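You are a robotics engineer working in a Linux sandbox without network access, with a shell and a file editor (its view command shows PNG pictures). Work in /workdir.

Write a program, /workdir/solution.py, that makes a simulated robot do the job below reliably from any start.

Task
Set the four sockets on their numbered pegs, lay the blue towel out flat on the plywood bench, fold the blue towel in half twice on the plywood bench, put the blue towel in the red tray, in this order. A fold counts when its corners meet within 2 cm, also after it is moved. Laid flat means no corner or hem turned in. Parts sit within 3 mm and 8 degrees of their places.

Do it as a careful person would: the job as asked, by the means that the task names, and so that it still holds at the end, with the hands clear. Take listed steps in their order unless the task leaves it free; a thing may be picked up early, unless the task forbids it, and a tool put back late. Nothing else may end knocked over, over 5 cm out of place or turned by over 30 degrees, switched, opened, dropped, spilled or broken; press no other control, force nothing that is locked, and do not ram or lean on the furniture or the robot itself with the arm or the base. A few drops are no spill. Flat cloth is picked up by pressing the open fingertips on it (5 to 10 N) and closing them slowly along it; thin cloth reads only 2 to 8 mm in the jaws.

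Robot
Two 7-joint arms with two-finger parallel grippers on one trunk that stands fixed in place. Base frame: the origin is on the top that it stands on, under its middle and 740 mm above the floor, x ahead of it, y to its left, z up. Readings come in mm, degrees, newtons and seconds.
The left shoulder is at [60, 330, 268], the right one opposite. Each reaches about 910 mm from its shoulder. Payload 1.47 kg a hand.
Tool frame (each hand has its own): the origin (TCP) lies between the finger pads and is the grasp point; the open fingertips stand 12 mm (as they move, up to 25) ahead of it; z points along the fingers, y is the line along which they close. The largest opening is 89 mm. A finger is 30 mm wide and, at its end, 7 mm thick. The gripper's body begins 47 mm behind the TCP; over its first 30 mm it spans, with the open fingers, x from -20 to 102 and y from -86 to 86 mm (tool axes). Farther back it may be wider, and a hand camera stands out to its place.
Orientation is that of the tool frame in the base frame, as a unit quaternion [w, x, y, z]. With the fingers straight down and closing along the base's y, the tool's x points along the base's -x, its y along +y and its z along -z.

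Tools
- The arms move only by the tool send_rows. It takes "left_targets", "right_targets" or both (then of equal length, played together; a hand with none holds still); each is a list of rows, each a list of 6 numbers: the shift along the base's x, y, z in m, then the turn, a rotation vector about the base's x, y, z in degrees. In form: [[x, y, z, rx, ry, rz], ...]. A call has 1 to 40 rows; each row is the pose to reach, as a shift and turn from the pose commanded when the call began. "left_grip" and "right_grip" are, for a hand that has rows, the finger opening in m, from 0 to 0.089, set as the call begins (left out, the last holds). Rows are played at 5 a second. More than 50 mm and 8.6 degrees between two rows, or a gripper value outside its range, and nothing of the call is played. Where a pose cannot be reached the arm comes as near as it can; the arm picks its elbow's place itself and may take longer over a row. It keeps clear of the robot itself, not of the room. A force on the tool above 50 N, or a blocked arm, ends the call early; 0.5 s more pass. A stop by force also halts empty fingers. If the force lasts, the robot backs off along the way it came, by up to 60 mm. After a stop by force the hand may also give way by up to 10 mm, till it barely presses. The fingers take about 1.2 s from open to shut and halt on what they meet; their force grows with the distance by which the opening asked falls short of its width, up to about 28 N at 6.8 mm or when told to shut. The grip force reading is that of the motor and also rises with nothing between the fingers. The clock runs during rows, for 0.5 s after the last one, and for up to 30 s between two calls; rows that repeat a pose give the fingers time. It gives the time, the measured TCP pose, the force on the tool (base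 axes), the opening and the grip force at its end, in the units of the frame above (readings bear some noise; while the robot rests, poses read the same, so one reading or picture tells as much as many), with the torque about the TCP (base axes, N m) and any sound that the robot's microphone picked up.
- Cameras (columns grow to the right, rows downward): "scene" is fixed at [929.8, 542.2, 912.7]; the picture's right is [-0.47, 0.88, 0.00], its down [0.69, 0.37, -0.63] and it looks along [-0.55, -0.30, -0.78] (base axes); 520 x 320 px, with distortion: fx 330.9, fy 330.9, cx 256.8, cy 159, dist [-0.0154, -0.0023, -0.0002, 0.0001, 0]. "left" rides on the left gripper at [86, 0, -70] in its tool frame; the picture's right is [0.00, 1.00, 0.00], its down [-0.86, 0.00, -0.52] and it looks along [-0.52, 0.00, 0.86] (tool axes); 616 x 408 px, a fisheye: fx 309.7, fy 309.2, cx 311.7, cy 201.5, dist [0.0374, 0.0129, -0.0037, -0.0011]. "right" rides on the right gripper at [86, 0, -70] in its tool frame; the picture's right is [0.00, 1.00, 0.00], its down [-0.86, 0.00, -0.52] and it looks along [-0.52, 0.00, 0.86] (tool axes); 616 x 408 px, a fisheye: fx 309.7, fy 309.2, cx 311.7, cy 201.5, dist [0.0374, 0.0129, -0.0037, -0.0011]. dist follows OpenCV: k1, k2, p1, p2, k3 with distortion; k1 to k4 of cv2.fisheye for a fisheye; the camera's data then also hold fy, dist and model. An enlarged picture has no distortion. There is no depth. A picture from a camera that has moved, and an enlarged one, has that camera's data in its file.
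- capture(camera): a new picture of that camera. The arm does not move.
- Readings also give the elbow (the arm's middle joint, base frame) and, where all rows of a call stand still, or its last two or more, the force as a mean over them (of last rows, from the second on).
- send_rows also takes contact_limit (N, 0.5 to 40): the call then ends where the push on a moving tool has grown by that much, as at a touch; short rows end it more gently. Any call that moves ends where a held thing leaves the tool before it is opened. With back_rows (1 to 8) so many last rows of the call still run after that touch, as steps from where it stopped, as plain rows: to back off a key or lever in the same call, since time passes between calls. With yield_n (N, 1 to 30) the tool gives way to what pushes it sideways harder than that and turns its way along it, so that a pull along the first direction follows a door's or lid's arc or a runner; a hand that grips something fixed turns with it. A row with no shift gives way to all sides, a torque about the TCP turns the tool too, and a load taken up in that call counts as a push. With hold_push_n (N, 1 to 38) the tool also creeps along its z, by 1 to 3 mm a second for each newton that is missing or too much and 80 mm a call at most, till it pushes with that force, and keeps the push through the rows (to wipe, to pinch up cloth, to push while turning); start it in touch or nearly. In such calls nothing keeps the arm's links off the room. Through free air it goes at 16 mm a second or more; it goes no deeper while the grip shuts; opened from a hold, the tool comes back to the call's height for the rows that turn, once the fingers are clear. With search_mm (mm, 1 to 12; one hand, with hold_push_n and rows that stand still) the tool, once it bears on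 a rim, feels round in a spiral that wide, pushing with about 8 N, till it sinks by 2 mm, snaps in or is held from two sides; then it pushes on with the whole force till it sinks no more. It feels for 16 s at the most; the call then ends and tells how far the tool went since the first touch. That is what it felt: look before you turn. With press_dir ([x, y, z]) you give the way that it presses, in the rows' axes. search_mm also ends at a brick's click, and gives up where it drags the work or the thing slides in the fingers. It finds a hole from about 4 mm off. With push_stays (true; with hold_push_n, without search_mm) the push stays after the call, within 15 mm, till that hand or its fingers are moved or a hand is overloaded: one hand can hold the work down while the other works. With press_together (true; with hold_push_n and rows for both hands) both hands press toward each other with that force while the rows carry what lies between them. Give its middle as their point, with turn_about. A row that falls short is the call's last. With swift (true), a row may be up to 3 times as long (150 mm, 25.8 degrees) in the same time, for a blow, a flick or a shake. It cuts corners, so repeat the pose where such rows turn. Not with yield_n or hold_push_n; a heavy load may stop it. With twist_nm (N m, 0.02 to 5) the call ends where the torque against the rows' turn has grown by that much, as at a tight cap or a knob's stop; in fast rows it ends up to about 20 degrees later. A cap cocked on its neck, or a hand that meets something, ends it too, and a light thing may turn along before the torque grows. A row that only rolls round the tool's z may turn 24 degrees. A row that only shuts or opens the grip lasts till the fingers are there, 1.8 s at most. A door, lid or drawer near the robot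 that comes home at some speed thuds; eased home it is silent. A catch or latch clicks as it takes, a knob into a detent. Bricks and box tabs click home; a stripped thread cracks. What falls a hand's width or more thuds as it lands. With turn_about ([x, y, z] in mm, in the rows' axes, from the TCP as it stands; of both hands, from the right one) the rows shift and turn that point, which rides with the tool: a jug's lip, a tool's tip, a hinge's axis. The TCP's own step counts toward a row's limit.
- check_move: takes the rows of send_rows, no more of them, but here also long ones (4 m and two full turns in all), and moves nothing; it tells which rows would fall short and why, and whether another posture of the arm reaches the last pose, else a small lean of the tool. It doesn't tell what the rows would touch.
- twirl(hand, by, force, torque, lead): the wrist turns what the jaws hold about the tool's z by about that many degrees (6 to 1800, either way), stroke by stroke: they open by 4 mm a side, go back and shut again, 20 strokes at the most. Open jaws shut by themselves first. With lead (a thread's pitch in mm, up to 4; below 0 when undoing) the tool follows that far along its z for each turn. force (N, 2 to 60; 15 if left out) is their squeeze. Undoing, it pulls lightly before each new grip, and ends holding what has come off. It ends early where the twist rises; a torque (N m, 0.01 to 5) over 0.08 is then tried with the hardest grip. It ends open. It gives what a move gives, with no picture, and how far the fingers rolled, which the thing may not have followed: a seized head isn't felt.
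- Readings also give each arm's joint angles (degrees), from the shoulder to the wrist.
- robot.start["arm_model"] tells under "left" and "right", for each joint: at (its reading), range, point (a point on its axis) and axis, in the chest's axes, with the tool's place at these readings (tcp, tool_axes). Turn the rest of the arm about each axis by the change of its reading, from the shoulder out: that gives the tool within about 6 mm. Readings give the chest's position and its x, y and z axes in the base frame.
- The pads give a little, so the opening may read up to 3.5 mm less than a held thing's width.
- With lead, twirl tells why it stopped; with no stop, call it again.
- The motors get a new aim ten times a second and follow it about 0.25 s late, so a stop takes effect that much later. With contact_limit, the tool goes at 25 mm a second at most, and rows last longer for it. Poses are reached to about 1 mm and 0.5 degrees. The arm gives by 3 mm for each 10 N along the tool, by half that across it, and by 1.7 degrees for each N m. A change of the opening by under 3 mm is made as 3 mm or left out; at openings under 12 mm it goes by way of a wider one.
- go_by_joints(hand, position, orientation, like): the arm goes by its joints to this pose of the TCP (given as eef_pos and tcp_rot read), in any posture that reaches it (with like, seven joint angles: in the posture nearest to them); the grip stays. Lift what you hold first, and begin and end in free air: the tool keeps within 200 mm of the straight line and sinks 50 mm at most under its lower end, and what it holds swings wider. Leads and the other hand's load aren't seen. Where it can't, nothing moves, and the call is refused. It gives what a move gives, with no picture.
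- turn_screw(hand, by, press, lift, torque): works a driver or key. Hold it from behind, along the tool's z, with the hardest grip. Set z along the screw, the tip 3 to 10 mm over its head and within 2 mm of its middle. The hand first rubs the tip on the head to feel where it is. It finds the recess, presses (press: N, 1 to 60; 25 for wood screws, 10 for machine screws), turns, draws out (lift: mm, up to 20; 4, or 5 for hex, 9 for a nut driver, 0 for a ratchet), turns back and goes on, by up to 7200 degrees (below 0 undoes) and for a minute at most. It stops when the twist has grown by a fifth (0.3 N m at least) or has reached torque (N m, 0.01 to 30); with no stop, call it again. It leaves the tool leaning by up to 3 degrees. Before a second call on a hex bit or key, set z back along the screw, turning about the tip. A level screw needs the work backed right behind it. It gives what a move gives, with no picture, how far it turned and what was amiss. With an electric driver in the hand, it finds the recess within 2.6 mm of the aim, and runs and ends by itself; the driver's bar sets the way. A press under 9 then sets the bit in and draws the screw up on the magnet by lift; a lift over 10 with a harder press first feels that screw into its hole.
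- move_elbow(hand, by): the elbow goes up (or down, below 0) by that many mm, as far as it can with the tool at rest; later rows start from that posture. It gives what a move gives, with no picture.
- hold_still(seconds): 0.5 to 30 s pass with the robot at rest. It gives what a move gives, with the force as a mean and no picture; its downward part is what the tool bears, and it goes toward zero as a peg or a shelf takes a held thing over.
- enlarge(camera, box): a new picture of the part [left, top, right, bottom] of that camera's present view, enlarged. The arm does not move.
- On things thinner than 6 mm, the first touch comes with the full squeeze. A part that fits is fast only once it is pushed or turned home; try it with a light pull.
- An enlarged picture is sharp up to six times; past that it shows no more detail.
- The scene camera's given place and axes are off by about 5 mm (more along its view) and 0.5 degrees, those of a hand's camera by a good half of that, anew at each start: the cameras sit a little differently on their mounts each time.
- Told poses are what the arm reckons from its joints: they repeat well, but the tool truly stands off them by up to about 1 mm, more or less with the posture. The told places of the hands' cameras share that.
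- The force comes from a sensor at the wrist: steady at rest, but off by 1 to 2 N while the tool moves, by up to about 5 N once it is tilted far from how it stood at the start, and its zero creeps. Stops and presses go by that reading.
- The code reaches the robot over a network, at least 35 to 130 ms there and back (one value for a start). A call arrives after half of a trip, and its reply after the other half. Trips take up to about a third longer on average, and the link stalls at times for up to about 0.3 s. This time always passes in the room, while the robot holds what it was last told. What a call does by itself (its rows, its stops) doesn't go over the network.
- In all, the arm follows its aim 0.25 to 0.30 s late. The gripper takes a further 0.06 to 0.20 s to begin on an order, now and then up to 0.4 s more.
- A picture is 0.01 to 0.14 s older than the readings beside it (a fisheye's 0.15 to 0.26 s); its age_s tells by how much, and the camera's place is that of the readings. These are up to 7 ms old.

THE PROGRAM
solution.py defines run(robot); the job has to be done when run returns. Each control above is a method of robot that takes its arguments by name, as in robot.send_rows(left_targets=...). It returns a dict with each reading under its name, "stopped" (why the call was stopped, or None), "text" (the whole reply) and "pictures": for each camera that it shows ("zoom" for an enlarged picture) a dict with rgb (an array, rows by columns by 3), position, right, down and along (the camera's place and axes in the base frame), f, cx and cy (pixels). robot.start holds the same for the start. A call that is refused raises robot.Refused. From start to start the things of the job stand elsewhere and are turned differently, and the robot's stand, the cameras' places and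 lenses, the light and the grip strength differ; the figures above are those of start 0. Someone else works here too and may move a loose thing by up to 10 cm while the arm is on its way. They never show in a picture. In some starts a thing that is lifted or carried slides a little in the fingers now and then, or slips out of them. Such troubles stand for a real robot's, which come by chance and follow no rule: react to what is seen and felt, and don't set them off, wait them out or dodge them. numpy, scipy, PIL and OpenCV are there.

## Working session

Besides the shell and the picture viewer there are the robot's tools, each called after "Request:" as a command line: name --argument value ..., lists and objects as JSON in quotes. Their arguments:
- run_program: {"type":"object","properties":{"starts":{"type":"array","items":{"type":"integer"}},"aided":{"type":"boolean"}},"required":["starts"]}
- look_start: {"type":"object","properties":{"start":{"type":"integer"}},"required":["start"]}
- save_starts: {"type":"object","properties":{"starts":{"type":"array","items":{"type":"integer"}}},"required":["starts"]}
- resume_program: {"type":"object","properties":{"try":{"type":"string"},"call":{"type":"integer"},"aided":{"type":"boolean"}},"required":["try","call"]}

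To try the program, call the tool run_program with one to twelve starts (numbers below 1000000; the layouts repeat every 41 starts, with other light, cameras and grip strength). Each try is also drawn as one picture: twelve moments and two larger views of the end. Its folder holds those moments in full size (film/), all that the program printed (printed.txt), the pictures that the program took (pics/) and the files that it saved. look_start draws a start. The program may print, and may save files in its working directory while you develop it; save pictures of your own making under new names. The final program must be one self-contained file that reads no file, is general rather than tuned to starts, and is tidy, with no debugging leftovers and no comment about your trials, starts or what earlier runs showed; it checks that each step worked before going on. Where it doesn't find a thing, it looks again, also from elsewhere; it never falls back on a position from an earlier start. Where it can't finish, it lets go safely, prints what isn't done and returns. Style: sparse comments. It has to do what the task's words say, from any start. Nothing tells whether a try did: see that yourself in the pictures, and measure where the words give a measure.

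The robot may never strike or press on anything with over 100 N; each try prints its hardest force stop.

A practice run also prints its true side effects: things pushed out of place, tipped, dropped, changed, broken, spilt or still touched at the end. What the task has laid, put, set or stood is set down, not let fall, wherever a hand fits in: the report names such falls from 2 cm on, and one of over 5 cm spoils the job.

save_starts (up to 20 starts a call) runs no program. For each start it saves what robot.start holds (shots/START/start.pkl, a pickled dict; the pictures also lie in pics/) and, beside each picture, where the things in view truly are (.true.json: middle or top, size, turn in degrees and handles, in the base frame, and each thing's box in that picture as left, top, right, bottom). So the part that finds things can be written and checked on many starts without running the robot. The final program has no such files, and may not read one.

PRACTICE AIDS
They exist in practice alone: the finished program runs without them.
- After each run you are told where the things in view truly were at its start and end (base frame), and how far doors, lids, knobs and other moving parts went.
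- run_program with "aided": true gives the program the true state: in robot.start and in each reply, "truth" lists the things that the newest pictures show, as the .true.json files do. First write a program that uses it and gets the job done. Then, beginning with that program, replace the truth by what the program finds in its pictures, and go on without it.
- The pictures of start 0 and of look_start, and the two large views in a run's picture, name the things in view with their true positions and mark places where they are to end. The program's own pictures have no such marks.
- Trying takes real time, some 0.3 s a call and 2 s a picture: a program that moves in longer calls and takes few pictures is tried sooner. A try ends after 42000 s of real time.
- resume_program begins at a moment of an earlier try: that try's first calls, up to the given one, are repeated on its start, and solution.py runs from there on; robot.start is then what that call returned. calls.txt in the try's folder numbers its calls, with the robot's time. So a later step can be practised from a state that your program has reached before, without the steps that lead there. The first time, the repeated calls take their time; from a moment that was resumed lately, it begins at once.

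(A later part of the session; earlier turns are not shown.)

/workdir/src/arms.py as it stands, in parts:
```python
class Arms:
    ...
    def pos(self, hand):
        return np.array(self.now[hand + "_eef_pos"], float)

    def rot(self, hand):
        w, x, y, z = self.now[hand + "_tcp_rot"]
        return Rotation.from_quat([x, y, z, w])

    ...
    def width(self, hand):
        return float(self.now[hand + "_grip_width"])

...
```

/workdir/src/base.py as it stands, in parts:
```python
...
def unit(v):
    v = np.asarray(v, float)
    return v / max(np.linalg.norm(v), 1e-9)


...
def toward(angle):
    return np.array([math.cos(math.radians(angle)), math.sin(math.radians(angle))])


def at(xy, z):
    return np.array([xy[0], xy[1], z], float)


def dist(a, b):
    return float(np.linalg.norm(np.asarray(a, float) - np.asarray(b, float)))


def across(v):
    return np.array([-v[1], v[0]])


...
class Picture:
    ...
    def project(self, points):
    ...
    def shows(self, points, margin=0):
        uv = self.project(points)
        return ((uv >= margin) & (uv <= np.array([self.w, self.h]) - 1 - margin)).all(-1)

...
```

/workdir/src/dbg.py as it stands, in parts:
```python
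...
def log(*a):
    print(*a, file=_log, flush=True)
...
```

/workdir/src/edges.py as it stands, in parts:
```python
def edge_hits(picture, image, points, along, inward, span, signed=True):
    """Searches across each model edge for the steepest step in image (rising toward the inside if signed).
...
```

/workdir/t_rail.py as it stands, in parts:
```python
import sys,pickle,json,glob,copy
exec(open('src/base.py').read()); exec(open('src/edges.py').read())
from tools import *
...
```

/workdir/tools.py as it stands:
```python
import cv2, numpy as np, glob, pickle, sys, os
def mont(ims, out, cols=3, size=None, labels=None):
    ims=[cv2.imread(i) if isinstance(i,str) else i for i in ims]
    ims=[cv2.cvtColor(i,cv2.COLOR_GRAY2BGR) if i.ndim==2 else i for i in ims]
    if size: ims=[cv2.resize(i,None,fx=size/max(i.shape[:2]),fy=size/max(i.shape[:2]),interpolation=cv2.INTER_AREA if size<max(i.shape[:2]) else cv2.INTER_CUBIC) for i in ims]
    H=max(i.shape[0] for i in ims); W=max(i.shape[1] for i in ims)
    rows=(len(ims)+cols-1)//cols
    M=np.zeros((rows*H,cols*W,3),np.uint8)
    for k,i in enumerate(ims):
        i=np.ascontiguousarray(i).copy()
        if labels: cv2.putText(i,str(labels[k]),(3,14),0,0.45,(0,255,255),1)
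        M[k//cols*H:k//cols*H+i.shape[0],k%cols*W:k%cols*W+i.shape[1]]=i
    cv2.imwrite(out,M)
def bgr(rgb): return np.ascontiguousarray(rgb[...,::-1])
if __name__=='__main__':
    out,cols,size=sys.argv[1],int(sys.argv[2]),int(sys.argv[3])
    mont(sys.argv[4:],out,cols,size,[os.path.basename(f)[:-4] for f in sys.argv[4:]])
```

View /workdir/tmp/a.png

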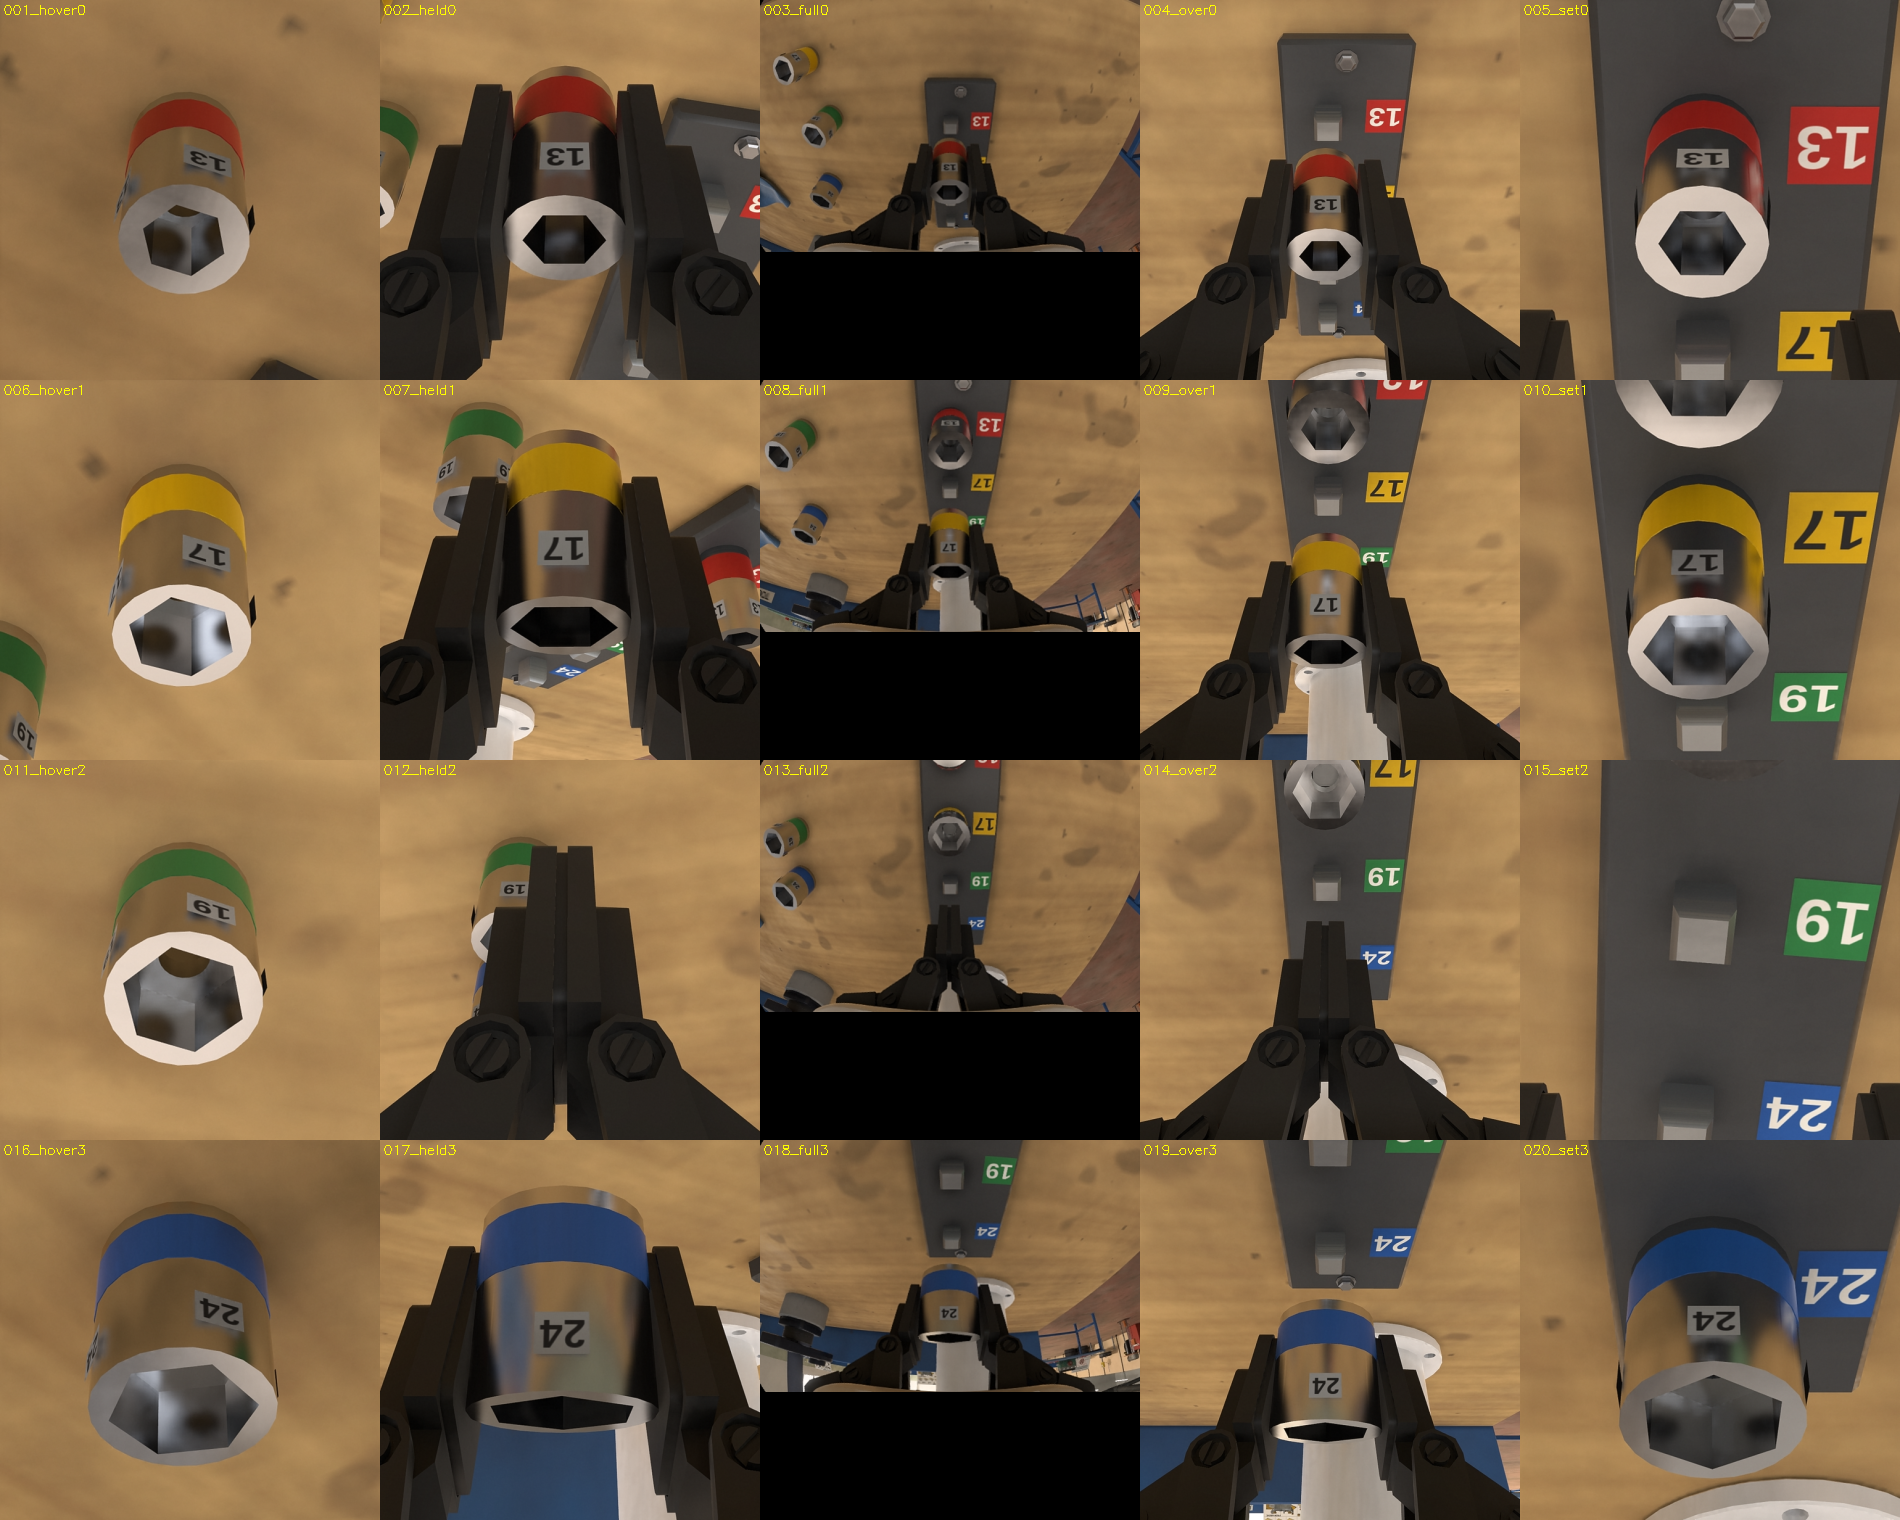

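```bash
cd /workdir; cat exp/e4.py exp/e5.py exp/e6.py; cat runs/012_start1/log.txt | cut -c1-220; tail -5 runs/012_start1/calls.txt; ls runs/012_start1 runs/012_start1/pics; cat shots/1/pics/*scene.true.json | head -c 2500
```

```text
def run(robot):
    A = Arms(robot)
    L, R = HANDS
    A.move(R, pose([330, -380], 250, 0))
    tw = truth(A, "towel")[0]
    C = corners(A); mid = np.array(tw["centre"][:2])
    k = int(np.argmax(np.linalg.norm(C[:, :2]-mid, axis=1)))
    d = unit(mid - C[k, :2])
    pinch(A, L, C[k, :2] + 18*d, heading(d))
    a = np.array([300, 330]); b = np.array([440, -40])
    A.move(L, A.here(L, z=150), A.here(L, [380, 140], 450), A.here(L, b, 540, lean=45*A.outward(L, b))); brief(A, L)
    A.wait(1); snap(A, (380, 140, 250))
    A.move(L, A.here(L, b+[0,10], 490), A.here(L, a+[-20,60], 40, lean=[0,0]), speed=150); brief(A, L)
    snap(A)
    C = corners(A); j = (k+2) % 4
    d = unit(A.pos(L)[:2] - C[j, :2])
    pinch(A, R, C[j, :2] + 18*d, heading(d))
    snap(A)
    D = 400
    m = np.array([400, 100]); e = toward(110)
    A.follow({L: [A.here(L, z=150), A.here(L, m+e*D/2, 330)], R: [A.here(R, z=150), A.here(R, m-e*D/2, 330)]}, speed=150); brief(A, L); brief(A, R)
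    tension(A, e, 1.5)
    snap(A, (380, 140, 200))
    n = toward(20)
    A.follow({h: [A.here(h, A.aim[h][:2]-n*130, 300), A.here(h, A.aim[h][:2]-n*130, 270), A.here(h, A.aim[h][:2]+n*130, 35)] for h in HANDS}, speed=150); brief(A, L); brief(A, R)
    snap(A)
def top(A, h, xy, yaw=None, z=430):
    if yaw is None: yaw = A.azimuth(h, xy)
    p = pose(xy, z, yaw, 25*toward(yaw))
    p[:2] -= tool_rot(p).apply([86, 0, -70])[:2] - 50*toward(yaw)
    A.move(h, A.here(h, z=max(200, A.aim[h][2])), p, grip=OPEN)
    P = A.look(h); keep("top", P); towel_truth(A, "top")
def run(robot):
    A = Arms(robot) if "arm_model" in robot.start else None
    L, R = HANDS
    A.grip(L, 40); A.move(L, A.here(L, z=130))
    snap(A)
    C = corners(A)
    d = unit(unit(C[1, :2]-C[0, :2]) + unit(C[3, :2]-C[0, :2]))
    pinch(A, L, C[0, :2] + 18*d, heading(d))
    D = 340
    m = np.array([450, 150]); e = toward(125)
    A.follow({L: [A.here(L, z=150), A.here(L, m+e*D/2, 350)], R: [A.here(R, z=150), A.here(R, m-e*D/2, 350)]}, speed=150); brief(A, L); brief(A, R)
    tension(A, e, 1.0)
    snap(A, (380, 140, 200))
    n = toward(35)
    A.follow({h: [A.here(h, A.aim[h][:2]+n*60, 340), A.here(h, A.aim[h][:2]+n*60, 290), A.here(h, A.aim[h][:2]-n*150, 100), A.here(h, A.aim[h][:2]-n*170, 30)] for h in HANDS}, speed=150); brief(A, L); brief(A, R)
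    snap(A)
    A.grip(HANDS, 40)
    A.follow({h: [A.here(h, z=200)] for h in HANDS})
    A.move(R, pose([330, -380], 250, 0))
    snap(A)
    top(A, L, [420, 150])
def top(A, h, xy, yaw=None, z=430):
    if yaw is None: yaw = A.azimuth(h, xy)
    p = pose(xy, z, yaw, 25*toward(yaw))
    p[:2] -= tool_rot(p).apply([86, 0, -70])[:2] - 50*toward(yaw)
    A.move(h, A.here(h, z=max(200, A.aim[h][2])), p, grip=OPEN)
    P = A.look(h); keep("top", P); towel_truth(A, "top")
def run(robot):
    A = Arms(robot) if "arm_model" in robot.start else None
    L, R = HANDS
    n = toward(35)
    A.follow({h: [A.reaching(h, A.aim[h][:2]+n*k, z) for k, z in ((30,340),(30,290),(-150,100),(-170,30))] for h in HANDS}, speed=150); brief(A, L); brief(A, R)
    snap(A)
    A.grip(HANDS, 40)
    A.follow({h: [A.here(h, z=200)] for h in HANDS})
    A.move(R, pose([330, -380], 250, 0))
    snap(A)
    top(A, L, [420, 150])
 l t 74.3 [193.7 219.4  32.2] [-79. -14.  11.] F [ 2.7 -1.7  6.8] w 1.5 28.0 q [ 31 -20  11 173   5  44 -42] ez 561.0
 r t 74.3 [ 428.3 -115.    31.4] [40.  0.  0.] F [-2.4  3.3  4. ] w 2.5 27.9 q [ 12  14  18 138  -8  29  -4] ez 541.0
s towel [[188, 226, 9], [431, -113, 6], [584, -19, -32], [374, 360, 1]] 0.73 28.0
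s towel [[169, 219, 12], [448, -101, 3], [583, -23, -32], [373, 359, 1]] 0.77 29.0
top towel [[169, 219, 12], [448, -101, 3], [583, -23, -32], [373, 359, 1]] 0.77 29.0
45 78.1 s send_rows
46 80.1 s send_rows
47 80.1 s enlarge
48 84.1 s send_rows
49 84.2 s capture
runs/012_start1:
001_top.pkl
calls.txt
film
film.png
log.txt
pics
printed.txt
solution.py

runs/012_start1/pics:
056_scene.json
056_scene.png
057_zoom.json
057_zoom.png
062_zoom.json
062_zoom.png
064_left.json
064_left.png
{"time_s": 0.0, "things": [{"name": "thirteen millimetre socket", "centre": [214.0, 53.0, 19.0], "size": [23.0, 23.0, 38.0], "yaw": 105.0, "tilt": 0, "foot_top_z": [0.0, 38.0], "box": [204, 185, 214, 203]}, {"name": "seventeen millimetre socket", "centre": [307.0, 3.0, 19.0], "size": [25.0, 25.0, 38.0], "yaw": -24.0, "tilt": 0, "foot_top_z": [0.0, 38.0], "box": [210, 209, 222, 229]}, {"name": "nineteen millimetre socket", "centre": [269.0, -128.0, 19.0], "size": [28.0, 28.0, 38.0], "yaw": 45.0, "tilt": 0, "foot_top_z": [0.0, 38.0], "box": [153, 226, 168, 247]}, {"name": "twenty-four millimetre socket", "centre": [165.0, 97.0, 19.0], "size": [35.0, 35.0, 38.0], "yaw": -89.0, "tilt": 0, "foot_top_z": [0.0, 38.0], "box": [204, 171, 217, 189]}, {"name": "blue towel", "centre": [378.0, 228.0, 15.0], "corners": [[213.0, 245.0, 14.0], [381.0, 137.0, 1.0], [514.0, 217.0, 16.0], [387.0, 321.0, 3.0]], "top_z": 57.0, "own_corners": [[322.0, 214.0, 1.0], [474.0, 193.0, 1.0], [456.0, 256.0, 13.0], [237.0, 257.0, 1.0]], "lies_open": 0.25, "box": [259, 164, 345, 224]}, {"name": "plywood bench", "top": [318.0, 247.0, 0.0], "size": [1290.0, 690.0], "yaw": 45.0}, {"name": "red tray", "top": [630.0, 457.0, 4.0], "size": [230.0, 300.0], "yaw": 27.0}, {"name": "red tray", "centre": [630.0, 457.0, 15.0], "size": [240.0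, 310.0, 30.0], "yaw": 27.0, "tilt": 0, "foot_top_z": [0.0, 30.0], "box": [380, 157, 495, 255]}]}
```

```bash
cd /workdir; python3 tools.py tmp/a.png 4 450 $(ls runs/010_start1/pics/*zoom*.png runs/011_start1/pics/*zoom*.png runs/012_start1/pics/*zoom*.png | head -24)
```

```text
(no output)
```

View /workdir/tmp/a.png

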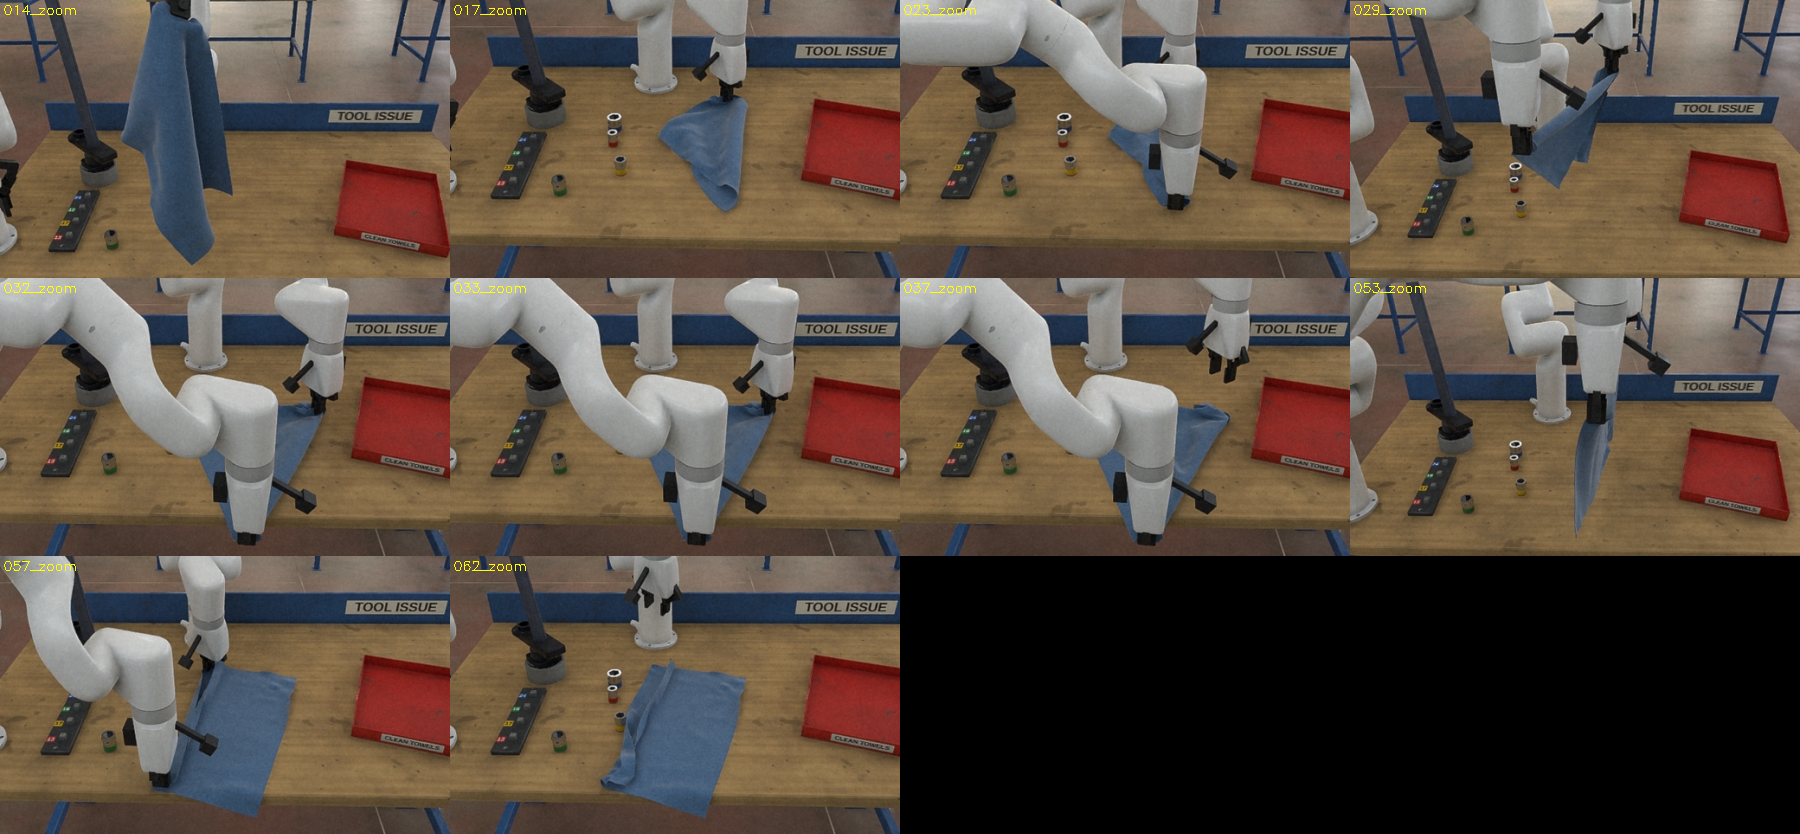

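```bash
cd /workdir; cat > t_col.py <<'E'
import sys,pickle,json,glob
exec(open('src/base.py').read())
from tools import *
np.set_printoptions(suppress=True,precision=2,linewidth=200)
def lc(rgb):
    l=np.log(rgb.astype(np.float32)+6); return np.stack([l[...,0]-l[...,1],l[...,2]-l[...,1]],-1)
rows=[]
for s in list(range(44))+[82]:
    st=pickle.load(open(f'shots/{s}/start.pkl','rb'))
    T={}
    for f in glob.glob(f'shots/{s}/pics/*.true.json'):
        for t in json.load(open(f))['things']: T[t['name']+('t' if 'top' in t else '')]=t
    b=T['plywood bencht']; e=toward(b['yaw']); bx=lambda u,v: np.array(b['top'][:2])+u*e+v*across(e)
    for cam in ('left','right','scene'):
        P=Picture(st['pictures'][cam])
        def med(pts):
            pts=np.array(pts); uv=P.project(pts); ok=P.shows(pts,3)&((uv[:,1]<250)|(cam=='scene'))
            if ok.sum()<1: return None
            return np.median(P.rgb[uv[ok,1].round().astype(int),uv[ok,0].round().astype(int)],0)
        w=med([at(bx(u,v),0) for u in range(-600,600,20) for v in range(-320,320,20)])
        if w is None: continue
        o={'wood':w}
        if 'blue towel' in T: o['towel']=med([at(np.array(T['blue towel']['centre'][:2])+[i,j],20) for i in range(-30,31,10) for j in range(-30,31,10)])
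        if 'red trayt' in T: o['tray']=med([at(np.array(T['red trayt']['top'][:2])+[i,j],4) for i in range(-80,81,20) for j in range(-80,81,20)])
        rows.append((s,cam,o))
import matplotlib; 
E
python3 - <<'E'
exec(open('/workdir/t_col.py').read().replace('import matplotlib;',''))
W=np.array([o['wood'] for s,c,o in rows]); print('wood',np.percentile(W,[0,5,50,95,100],axis=0)); print(np.percentile(lc(W),[0,5,25,50,75,95,100],axis=0))
for k in ('towel','tray'):
    X=np.array([lc(o[k])-lc(o['wood']) for s,c,o in rows if o.get(k) is not None]); print(k,len(X)); print(np.percentile(X,[0,5,10,25,50,75,90,95,100],axis=0).T)
# reach table
for s in range(41):
    T={}
    for f in glob.glob(f'shots/{s}/pics/*.true.json'):
        for t in json.load(open(f))['things']: T[t['name']+('t' if 'top' in t else '')]=t
    b=T['plywood bencht']; e=toward(b['yaw']); bx=lambda u,v: np.array(b['top'][:2])+u*e+v*across(e)
    out=f"{s:2d} {int(b['yaw']):3d} "
    for k,n in enumerate(('thirteen','seventeen','nineteen','twenty-four')):
        t=T.get(n+' millimetre socket'); p=bx(-402,-140+(k-1.5)*52)
        if t is None: out+=' | ?'+' '*25; continue
        c=t['centre'][:2]
        out+=f" | L{dist(c,(60,330)):4.0f}>{dist(p,(60,330)):3.0f} R{dist(c,(60,-330)):4.0f}>{dist(p,(60,-330)):3.0f} o{dist(c,(0,0)):3.0f}"
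    print(out)
E
```

```text
wood [[ 98.   68.   44. ]
 [119.7  87.   58. ]
 [147.  112.   76. ]
 [181.6 141.   97.3]
 [255.  246.5 180. ]]
[[ 0.03 -0.45]
 [ 0.18 -0.42]
 [ 0.23 -0.39]
 [ 0.26 -0.37]
 [ 0.29 -0.33]
 [ 0.35 -0.29]
 [ 0.43 -0.23]]
towel 127
[[-0.62 -0.58 -0.56 -0.53 -0.5  -0.47 -0.44 -0.43 -0.25]
 [ 0.44  0.5   0.52  0.55  0.58  0.6   0.61  0.62  0.63]]
tray 129
[[0.21 0.32 0.35 0.49 0.81 0.89 0.94 0.95 1.1 ]
 [0.13 0.19 0.21 0.23 0.26 0.29 0.31 0.32 0.34]]
 0  45  | L 363>537 R 372>189 o221 | L 394>493 R 314>198 o193 | L 431>451 R 379>219 o296 | L 206>411 R 471>250 o187
 1  45  | L 317>537 R 413>189 o220 | L 410>493 R 415>198 o307 | L 503>451 R 291>219 o298 | L 256>411 R 440>250 o191
 2 -90  | L 357>179 R 536>483 o370 | L 242>193 R 434>488 o162 | L 441>218 R 294>498 o232 | L 407>252 R 372>514 o268
 3  45  | L 499>537 R 366>189 o345 | L 316>493 R 430>198 o240 | L 411>451 R 471>219 o353 | L 365>411 R 314>250 o142
 4  45  | L 262>537 R 466>189 o235 | L 415>493 R 359>198 o263 | L 441>451 R 410>219 o330 | L 153>411 R 510>250 o198
 5  45  | L 302>537 R 448>189 o248 | L 543>493 R 318>198 o352 | L 531>451 R 257>219 o304 | L 455>411 R 357>250 o300
 6  90  | L 733>794 R 305>316 o496 | L 572>775 R 212>266 o320 | L 650>760 R 161>216 o371 | L 626>748 R 416>168 o472
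 7  45  | L 314>537 R 346>189 o 77 | L 562>493 R 268>198 o340 | L 196>451 R 482>219 o196 | L 454>411 R 299>250 o252
 8  45  | L 539>537 R 312>189 o344 | L 394>493 R 374>198 o256 | L 247>451 R 480>219 o240 | L 595>411 R 251>250 o361
 9  45  | L 425>537 R 326>189 o244 | L 563>493 R 265>198 o339 | L 243>451 R 434>219 o165 | L 184>411 R 484>250 o153
10  45  | L 321>537 R 358>189 o140 | L 204>493 R 456>198 o142 | L 503>451 R 295>219 o301 | L 524>411 R 350>250 o355
11  45  | L 238>537 R 477>189 o228 | L 367>493 R 333>198 o176 | L 509>451 R 407>219 o381 | L 447>411 R 403>250 o328
12  45  | L 179>537 R 483>189 o173 | L 383>493 R 415>198 o285 | L 371>451 R 326>219 o174 | L 566>411 R 106>250 o256
13  90  | L 681>703 R 396>309 o501 | L 619>682 R 406>258 o462 | L 591>664 R 344>206 o407 | L 504>650 R 283>155 o293
14  45  | L 198>537 R 465>189 o161 | L 454>493 R 337>198 o284 | L 510>451 R 268>219 o290 | L 352>411 R 394>250 o234
15  45  | L 511>537 R 290>189 o305 | L 564>493 R 308>198 o364 | L 352>451 R 349>219 o178 | L 404>411 R 384>250 o275
16  45  | L 521>537 R 269>189 o302 | L 246>493 R 416>198 o118 | L 386>451 R 394>219 o268 | L 438>411 R 416>250 o331
17  90  | L 597>703 R 313>309 o395 | L 557>682 R 365>258 o392 | L 551>664 R 113>206 o235 | L 508>650 R 285>155 o299
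18  45  | L 500>537 R 452>189 o404 | L 360>493 R 367>198 o212 | L 239>451 R 431>219 o150 | L 147>411 R 513>250 o194
19  45  | L 214>537 R 465>189 o185 | L 540>493 R 301>198 o339 | L 310>451 R 358>219 o115 | L 461>411 R 331>250 o286
20  45  | L 577>537 R 300>189 o371 | L 337>493 R 344>198 o144 | L 449>451 R 348>219 o287 | L 227>411 R 462>250 o196
21  90  | L 494>703 R 234>309 o247 | L 369>682 R 299>258 o116 | L 427>664 R 277>206 o196 | L 501>650 R 172>155 o168
22  45  | L 466>537 R 339>189 o296 | L 466>493 R 275>198 o246 | L 287>451 R 379>219 o114 | L 368>411 R 394>250 o250
23  45  | L 472>537 R 259>189 o239 | L 593>493 R 322>198 o396 | L 252>451 R 421>219 o151 | L 513>411 R 282>250 o302
24  45  | L 524>537 R 306>189 o327 | L 473>493 R 441>198 o377 | L 256>451 R 429>219 o173 | L 198>411 R 476>250 o142
25  45  | L 518>537 R 249>189 o285 | L 506>493 R 454>198 o409 | L 416>451 R 407>219 o306 | L 338>411 R 343>250 o144
26  45  | L 469>537 R 296>189 o266 | L 519>493 R 354>198 o354 | L 508>451 R 424>219 o390 | L 619>411 R 189>250 o354
27  45  | L 556>537 R 375>189 o397 | L 341>493 R 386>198 o213 | L 402>451 R 392>219 o281 | L 180>411 R 504>250 o218
28  45  | L 489>537 R 486>189 o419 | L 339>493 R 348>198 o155 | L 137>451 R 537>219 o233 | L 342>411 R 438>250 o272
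29  45  | L 502>537 R 257>189 o273 | L 534>493 R 316>198 o343 | L 354>451 R 404>219 o248 | L 251>411 R 434>250 o176
30  90  | L 394>703 R 267>309 o100 | L 439>682 R 409>258 o327 | L 524>664 R 436>206 o411 | L 714>650 R 394>155 o523
31  45  | L 607>537 R 250>189 o371 | L 483>493 R 331>198 o307 | L 355>451 R 435>219 o280 | L 400>411 R 349>250 o238
32  45  | L 316>537 R 370>189 o155 | L 488>493 R 301>198 o290 | L 377>451 R 370>219 o235 | L 369>411 R 427>250 o283
33  45  | L 406>537 R 379>189 o273 | L 422>493 R 323>198 o238 | L 471>451 R 430>219 o367 | L 204>411 R 496>250 o226
34  45  | L 326>537 R 357>189 o148 | L 358>493 R 369>198 o213 | L 412>451 R 446>219 o335 | L 467>411 R 262>250 o236
35  45  | L 380>537 R 393>189 o261 | L 289>493 R 444>198 o232 | L 225>451 R 482>219 o224 | L 416>411 R 451>250 o341
36  45  | L 271>537 R 405>189 o149 | L 306>493 R 420>198 o218 | L 233>451 R 460>219 o199 | L 402>411 R 394>250 o282
37  45  | L 399>537 R 449>189 o328 | L 520>493 R 379>198 o371 | L 139>451 R 527>219 o219 | L 556>411 R 277>250 o339
38 -90  | L 410>179 R 260>483 o139 | L 425>193 R 417>488 o322 | L 364>218 R 551>498 o386 | L 442>252 R 290>514 o230
39  45  | L 425>537 R 412>189 o317 | L 408>493 R 321>198 o218 | L 148>451 R 525>219 o223 | L 192>411 R 468>250 o153
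40  45  | L 503>537 R 254>189 o273 | L 367>493 R 317>198 o151 | L 548>451 R 349>219 o375 | L 294>411 R 386>250 o149
```

```bash
cd /workdir; python3 - <<'E'
import sys,pickle,json,glob
exec(open('src/base.py').read())
from tools import *
ims=[]
for s in range(44):
    st=pickle.load(open(f'shots/{s}/start.pkl','rb'))
    for c in ('left','right'): ims.append(st['pictures'][c]['rgb'])
print({k:v for k,v in st['pictures']['left'].items() if k!='rgb'})
m=np.median(np.array(ims),0).astype(np.uint8)
g=lambda i: (255*(bgr(i)/255)**0.55).astype(np.uint8)
mont([g(ims[0][200:]),g(ims[3][200:]),g(m[200:])],'tmp/a.png',1,1700)
E
```

```text
{'position': array([375.2, -22.4, 401.6]), 'right': array([ 6.0e-04,  1.0e+00, -2.2e-03]), 'down': array([8.561e-01, 6.000e-04, 5.168e-01]), 'along': array([ 0.5168, -0.0022, -0.8561]), 'f': 309.7, 'cx': 311.7, 'cy': 201.5, 'fy': 309.2, 'dist': array([ 0.0374,  0.0129, -0.0037, -0.0011]), 'model': 'fisheye', 'age_s': 0.199}
```

View /workdir/tmp/a.png

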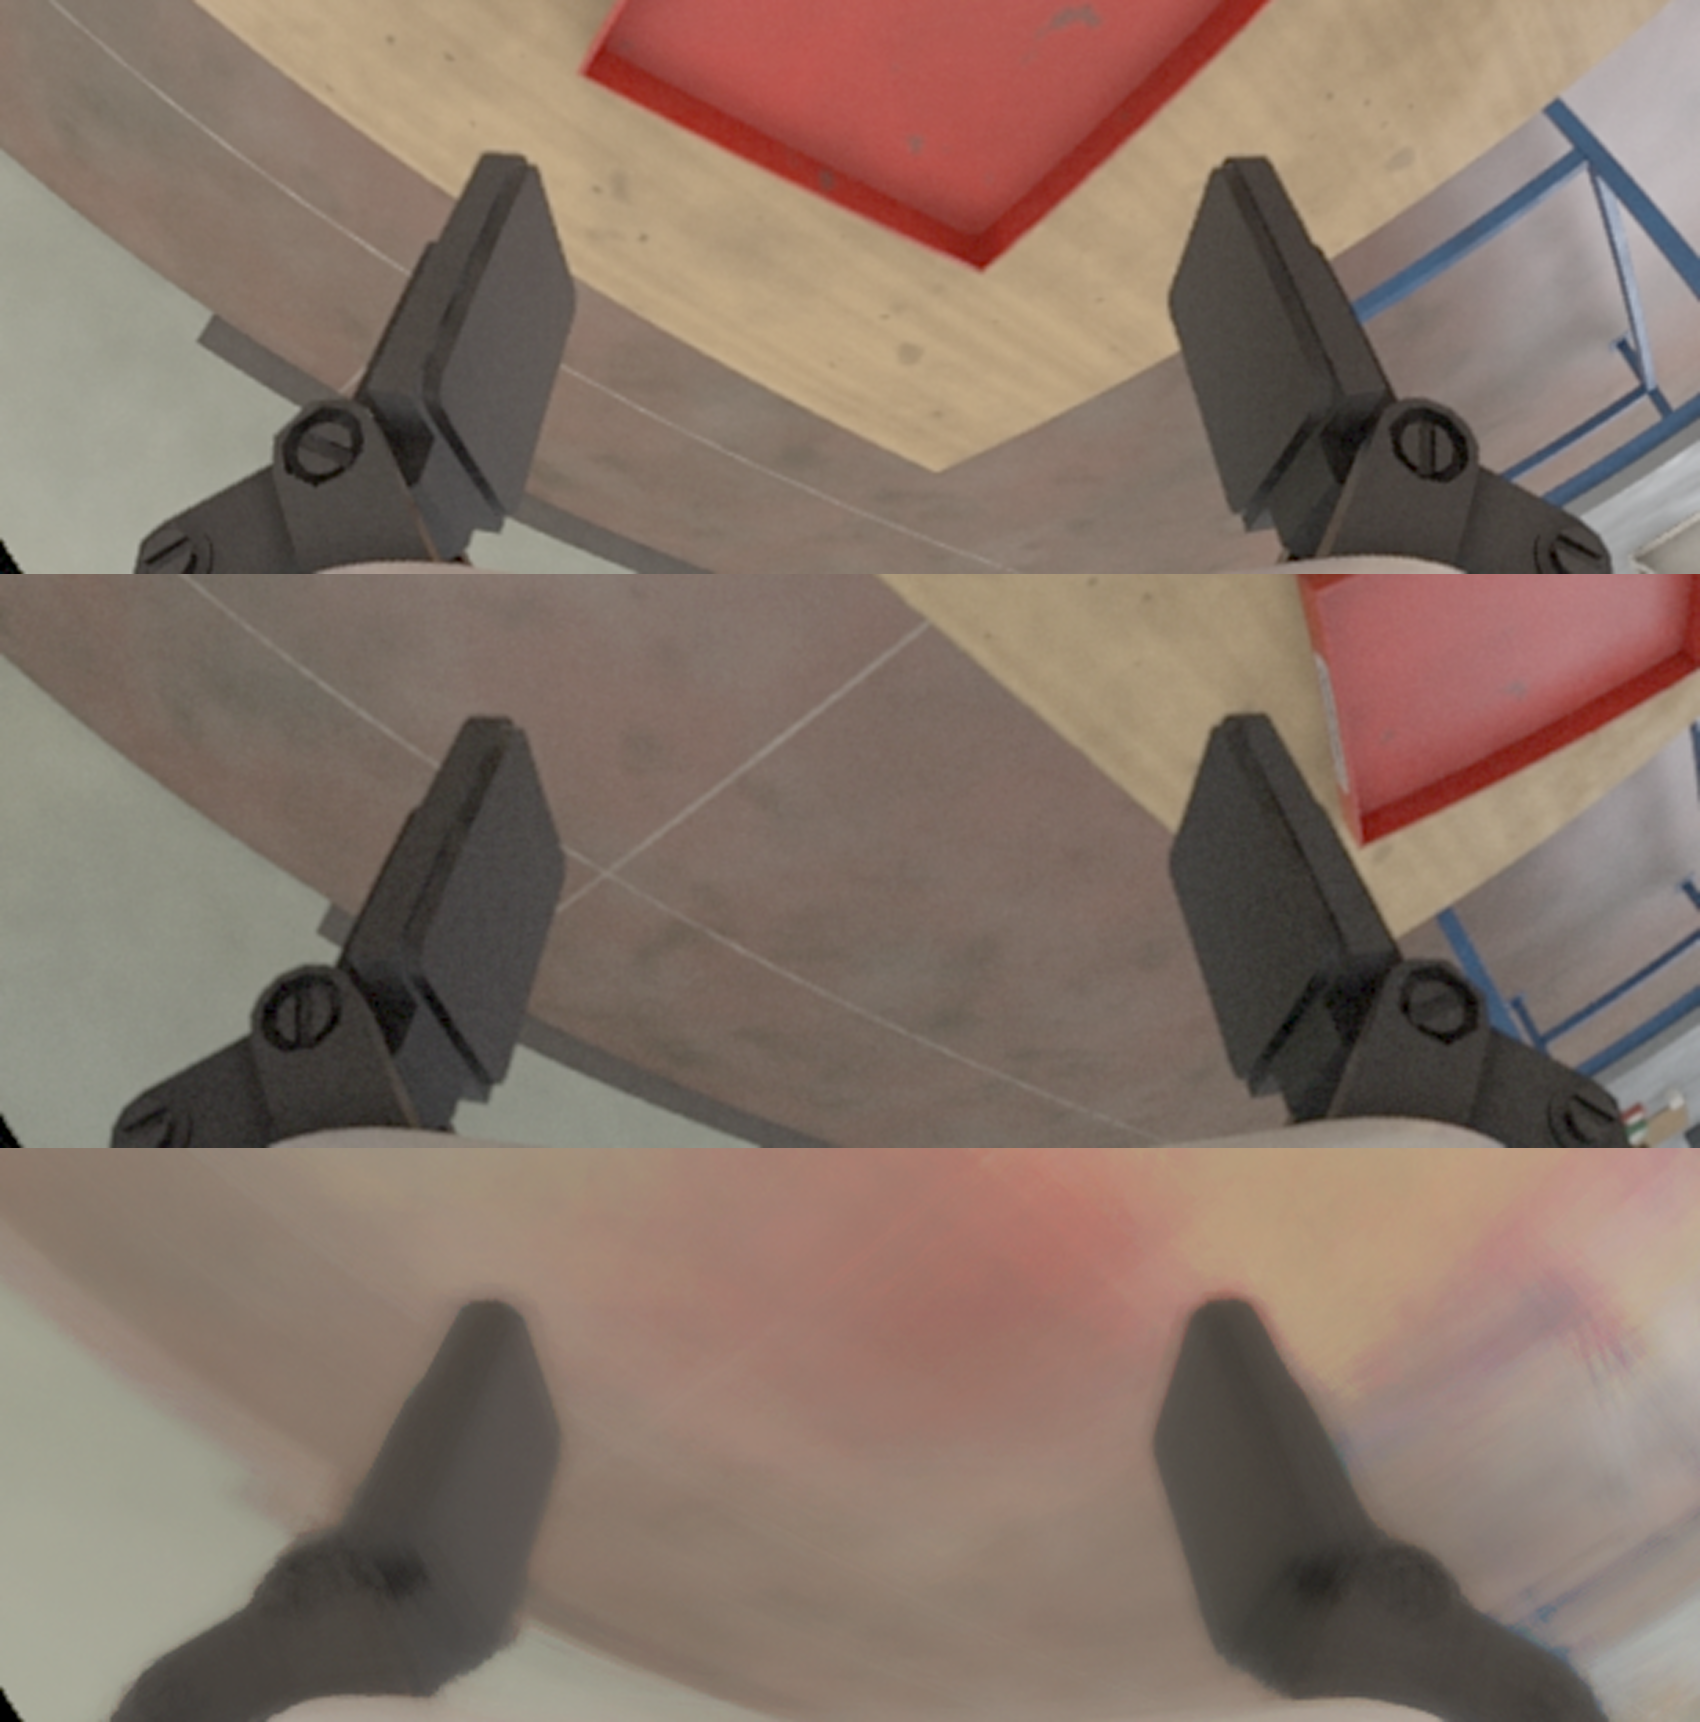

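```bash
cd /workdir; cat > t_fing.py <<'E'
import sys,pickle,json,glob,copy
exec(open('src/base.py').read()); exec(open('src/edges.py').read())
from tools import *
np.set_printoptions(suppress=True,precision=2,linewidth=200)
Ps=[]
for s in range(44):
    st=pickle.load(open(f'shots/{s}/start.pkl','rb'))
    for c in ('left','right'):
        P=Picture(st['pictures'][c]); w,x,y,z=st[c+'_tcp_rot']; R=Rotation.from_quat([x,y,z,w])
        P.pos=R.inv().apply(P.pos-st[c+'_eef_pos']); P.axes=R.inv().apply(P.axes); P.wd=st[c+'_grip_width']; Ps.append(P)
pos=np.mean([P.pos for P in Ps],0); ax=np.mean([P.axes for P in Ps],0); print(pos,ax.round(4).tolist(),np.std([P.pos for P in Ps],0),set(P.wd for P in Ps))
for P in Ps: P.pos=pos; P.axes=ax
def corr(P,c):
    Q=copy.copy(P); Q.pos=P.pos+c[:3]; Q.axes=Rotation.from_rotvec(c[3:6],degrees=True).apply(P.axes); return Q
def model(g):
    a,zp,b,zt,yo=g; pts=[];al=[];inw=[]
    for s in (1,-1):
        for p,q,i,n in (((-a+3,44.4,zp),(a-4,44.4,zp),(0,0,-1),8),((-a,44.4,zp-3),(-a,44.4,zp-30),(1,0,0),8),((b,47.5,zt),(b,49.5,zt),(0,0,-1),4),((b,yo,zt-2),(b,yo,zt-10),(0,-1,0),6)):
            m=np.array([1,s,1]); pts+=list(np.linspace(p,q,n)*m); al+=[unit(np.subtract(q,p))*m]*n; inw+=[np.array(i)*m]*n
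    return np.array(pts),np.array(al),np.array(inw,float)
g=np.array([14,10.5,14,12,51.4]); C=np.zeros((len(Ps),6))
def fit(P,c,g,spans,rot=True):
    im=-np.log(P.rgb.astype(np.float32).max(2)+10)*60
    p,a,i=model(g)
    for span in spans:
        uv,n,w=edge_hits(corr(P,c),im,p,a,i,span); w=w>2
        f=optimize.least_squares(lambda c:np.r_[((corr(P,c).project(p)-uv)*n).sum(1)*w,c[3:]*(1.0 if rot else 100),c[:3]*0.02],c,loss='cauchy',f_scale=max(span/3,0.4)); c=f.x
    return c,(uv,n,w),np.median(np.abs(f.fun[:len(p)]))
for it in range(6):
    out=[fit(P,c,g,(6,3,1.5) if it==0 else (1.5,1)) for P,c in zip(Ps,C)]; C=np.array([o[0] for o in out]); print(np.median(C,0),C.std(0),np.percentile([o[2] for o in out],[50,90,100]))
    # geometry + mean shift
    def res(y):
        p=model(y[:5])[0]; return np.concatenate([((corr(P,c+np.r_[y[5:8],0,0,0]).project(p)-o[1][0])*o[1][1]).sum(1)*o[1][2] for P,c,o in zip(Ps,C,out)]+[(np.median(C[:,:3],0)+y[5:8])*30])
    y=optimize.least_squares(res,np.r_[g,0,0,0],loss='soft_l1',f_scale=0.4).x; g=y[:5]; C[:,:3]+=y[5:]; print(g)
print(np.abs(C).max(0))
ims=[]
for P,c in list(zip(Ps,C))[:4]:
    im=cv2.resize((255*(bgr(P.rgb)/255)**0.55).astype(np.uint8),None,fx=4,fy=4)[950:,500:2000].copy()
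    for uv in corr(P,c).project(model(g)[0]): cv2.circle(im,tuple(((uv+.5)*4-[500,950]).round().astype(int).tolist()),2,(0,255,255),-1)
    ims.append(im)
mont(ims,'tmp/a.png',2,800)
E
python3 t_fing.py
```

```text
[ 86.58   0.27 -69.21] [[-0.0001, 1.0, 0.0003], [-0.8559, 0.0001, -0.5172], [-0.5172, -0.0003, 0.8559]] [0.41 0.18 0.27] {88.8, 89.0, 88.7, 88.9}
[ 0.15 -0.06 -0.25 -0.08 -0.26 -0.07] [2.47 1.66 3.19 0.15 0.49 0.19] [0.11 0.17 0.44]
[14.16 10.82 15.63 10.2  51.46]
[-0.15  0.09 -0.22 -0.05 -0.09 -0.05] [2.3  1.68 3.23 0.14 0.26 0.17] [0.07 0.1  0.21]
[14.04 11.05 16.12 10.02 51.23]
[-0.09  0.1  -0.12 -0.05 -0.03 -0.05] [2.32 1.67 3.19 0.14 0.24 0.18] [0.07 0.1  0.19]
[13.96 11.17 16.41  9.91 51.08]
[-0.03  0.11 -0.04 -0.05 -0.01 -0.05] [2.33 1.66 3.18 0.14 0.23 0.18] [0.07 0.1  0.18]
[13.93 11.22 16.58  9.81 50.99]
[-0.01  0.12 -0.03 -0.05 -0.   -0.05] [2.33 1.65 3.17 0.14 0.23 0.18] [0.07 0.09 0.18]
[13.92 11.25 16.67  9.75 50.93]
[-0.    0.12  0.   -0.05 -0.01 -0.05] [2.33 1.64 3.16 0.14 0.23 0.18] [0.07 0.09 0.18]
[13.92 11.25 16.72  9.69 50.89]
[5.68 4.61 9.44 0.48 0.82 0.62]
```

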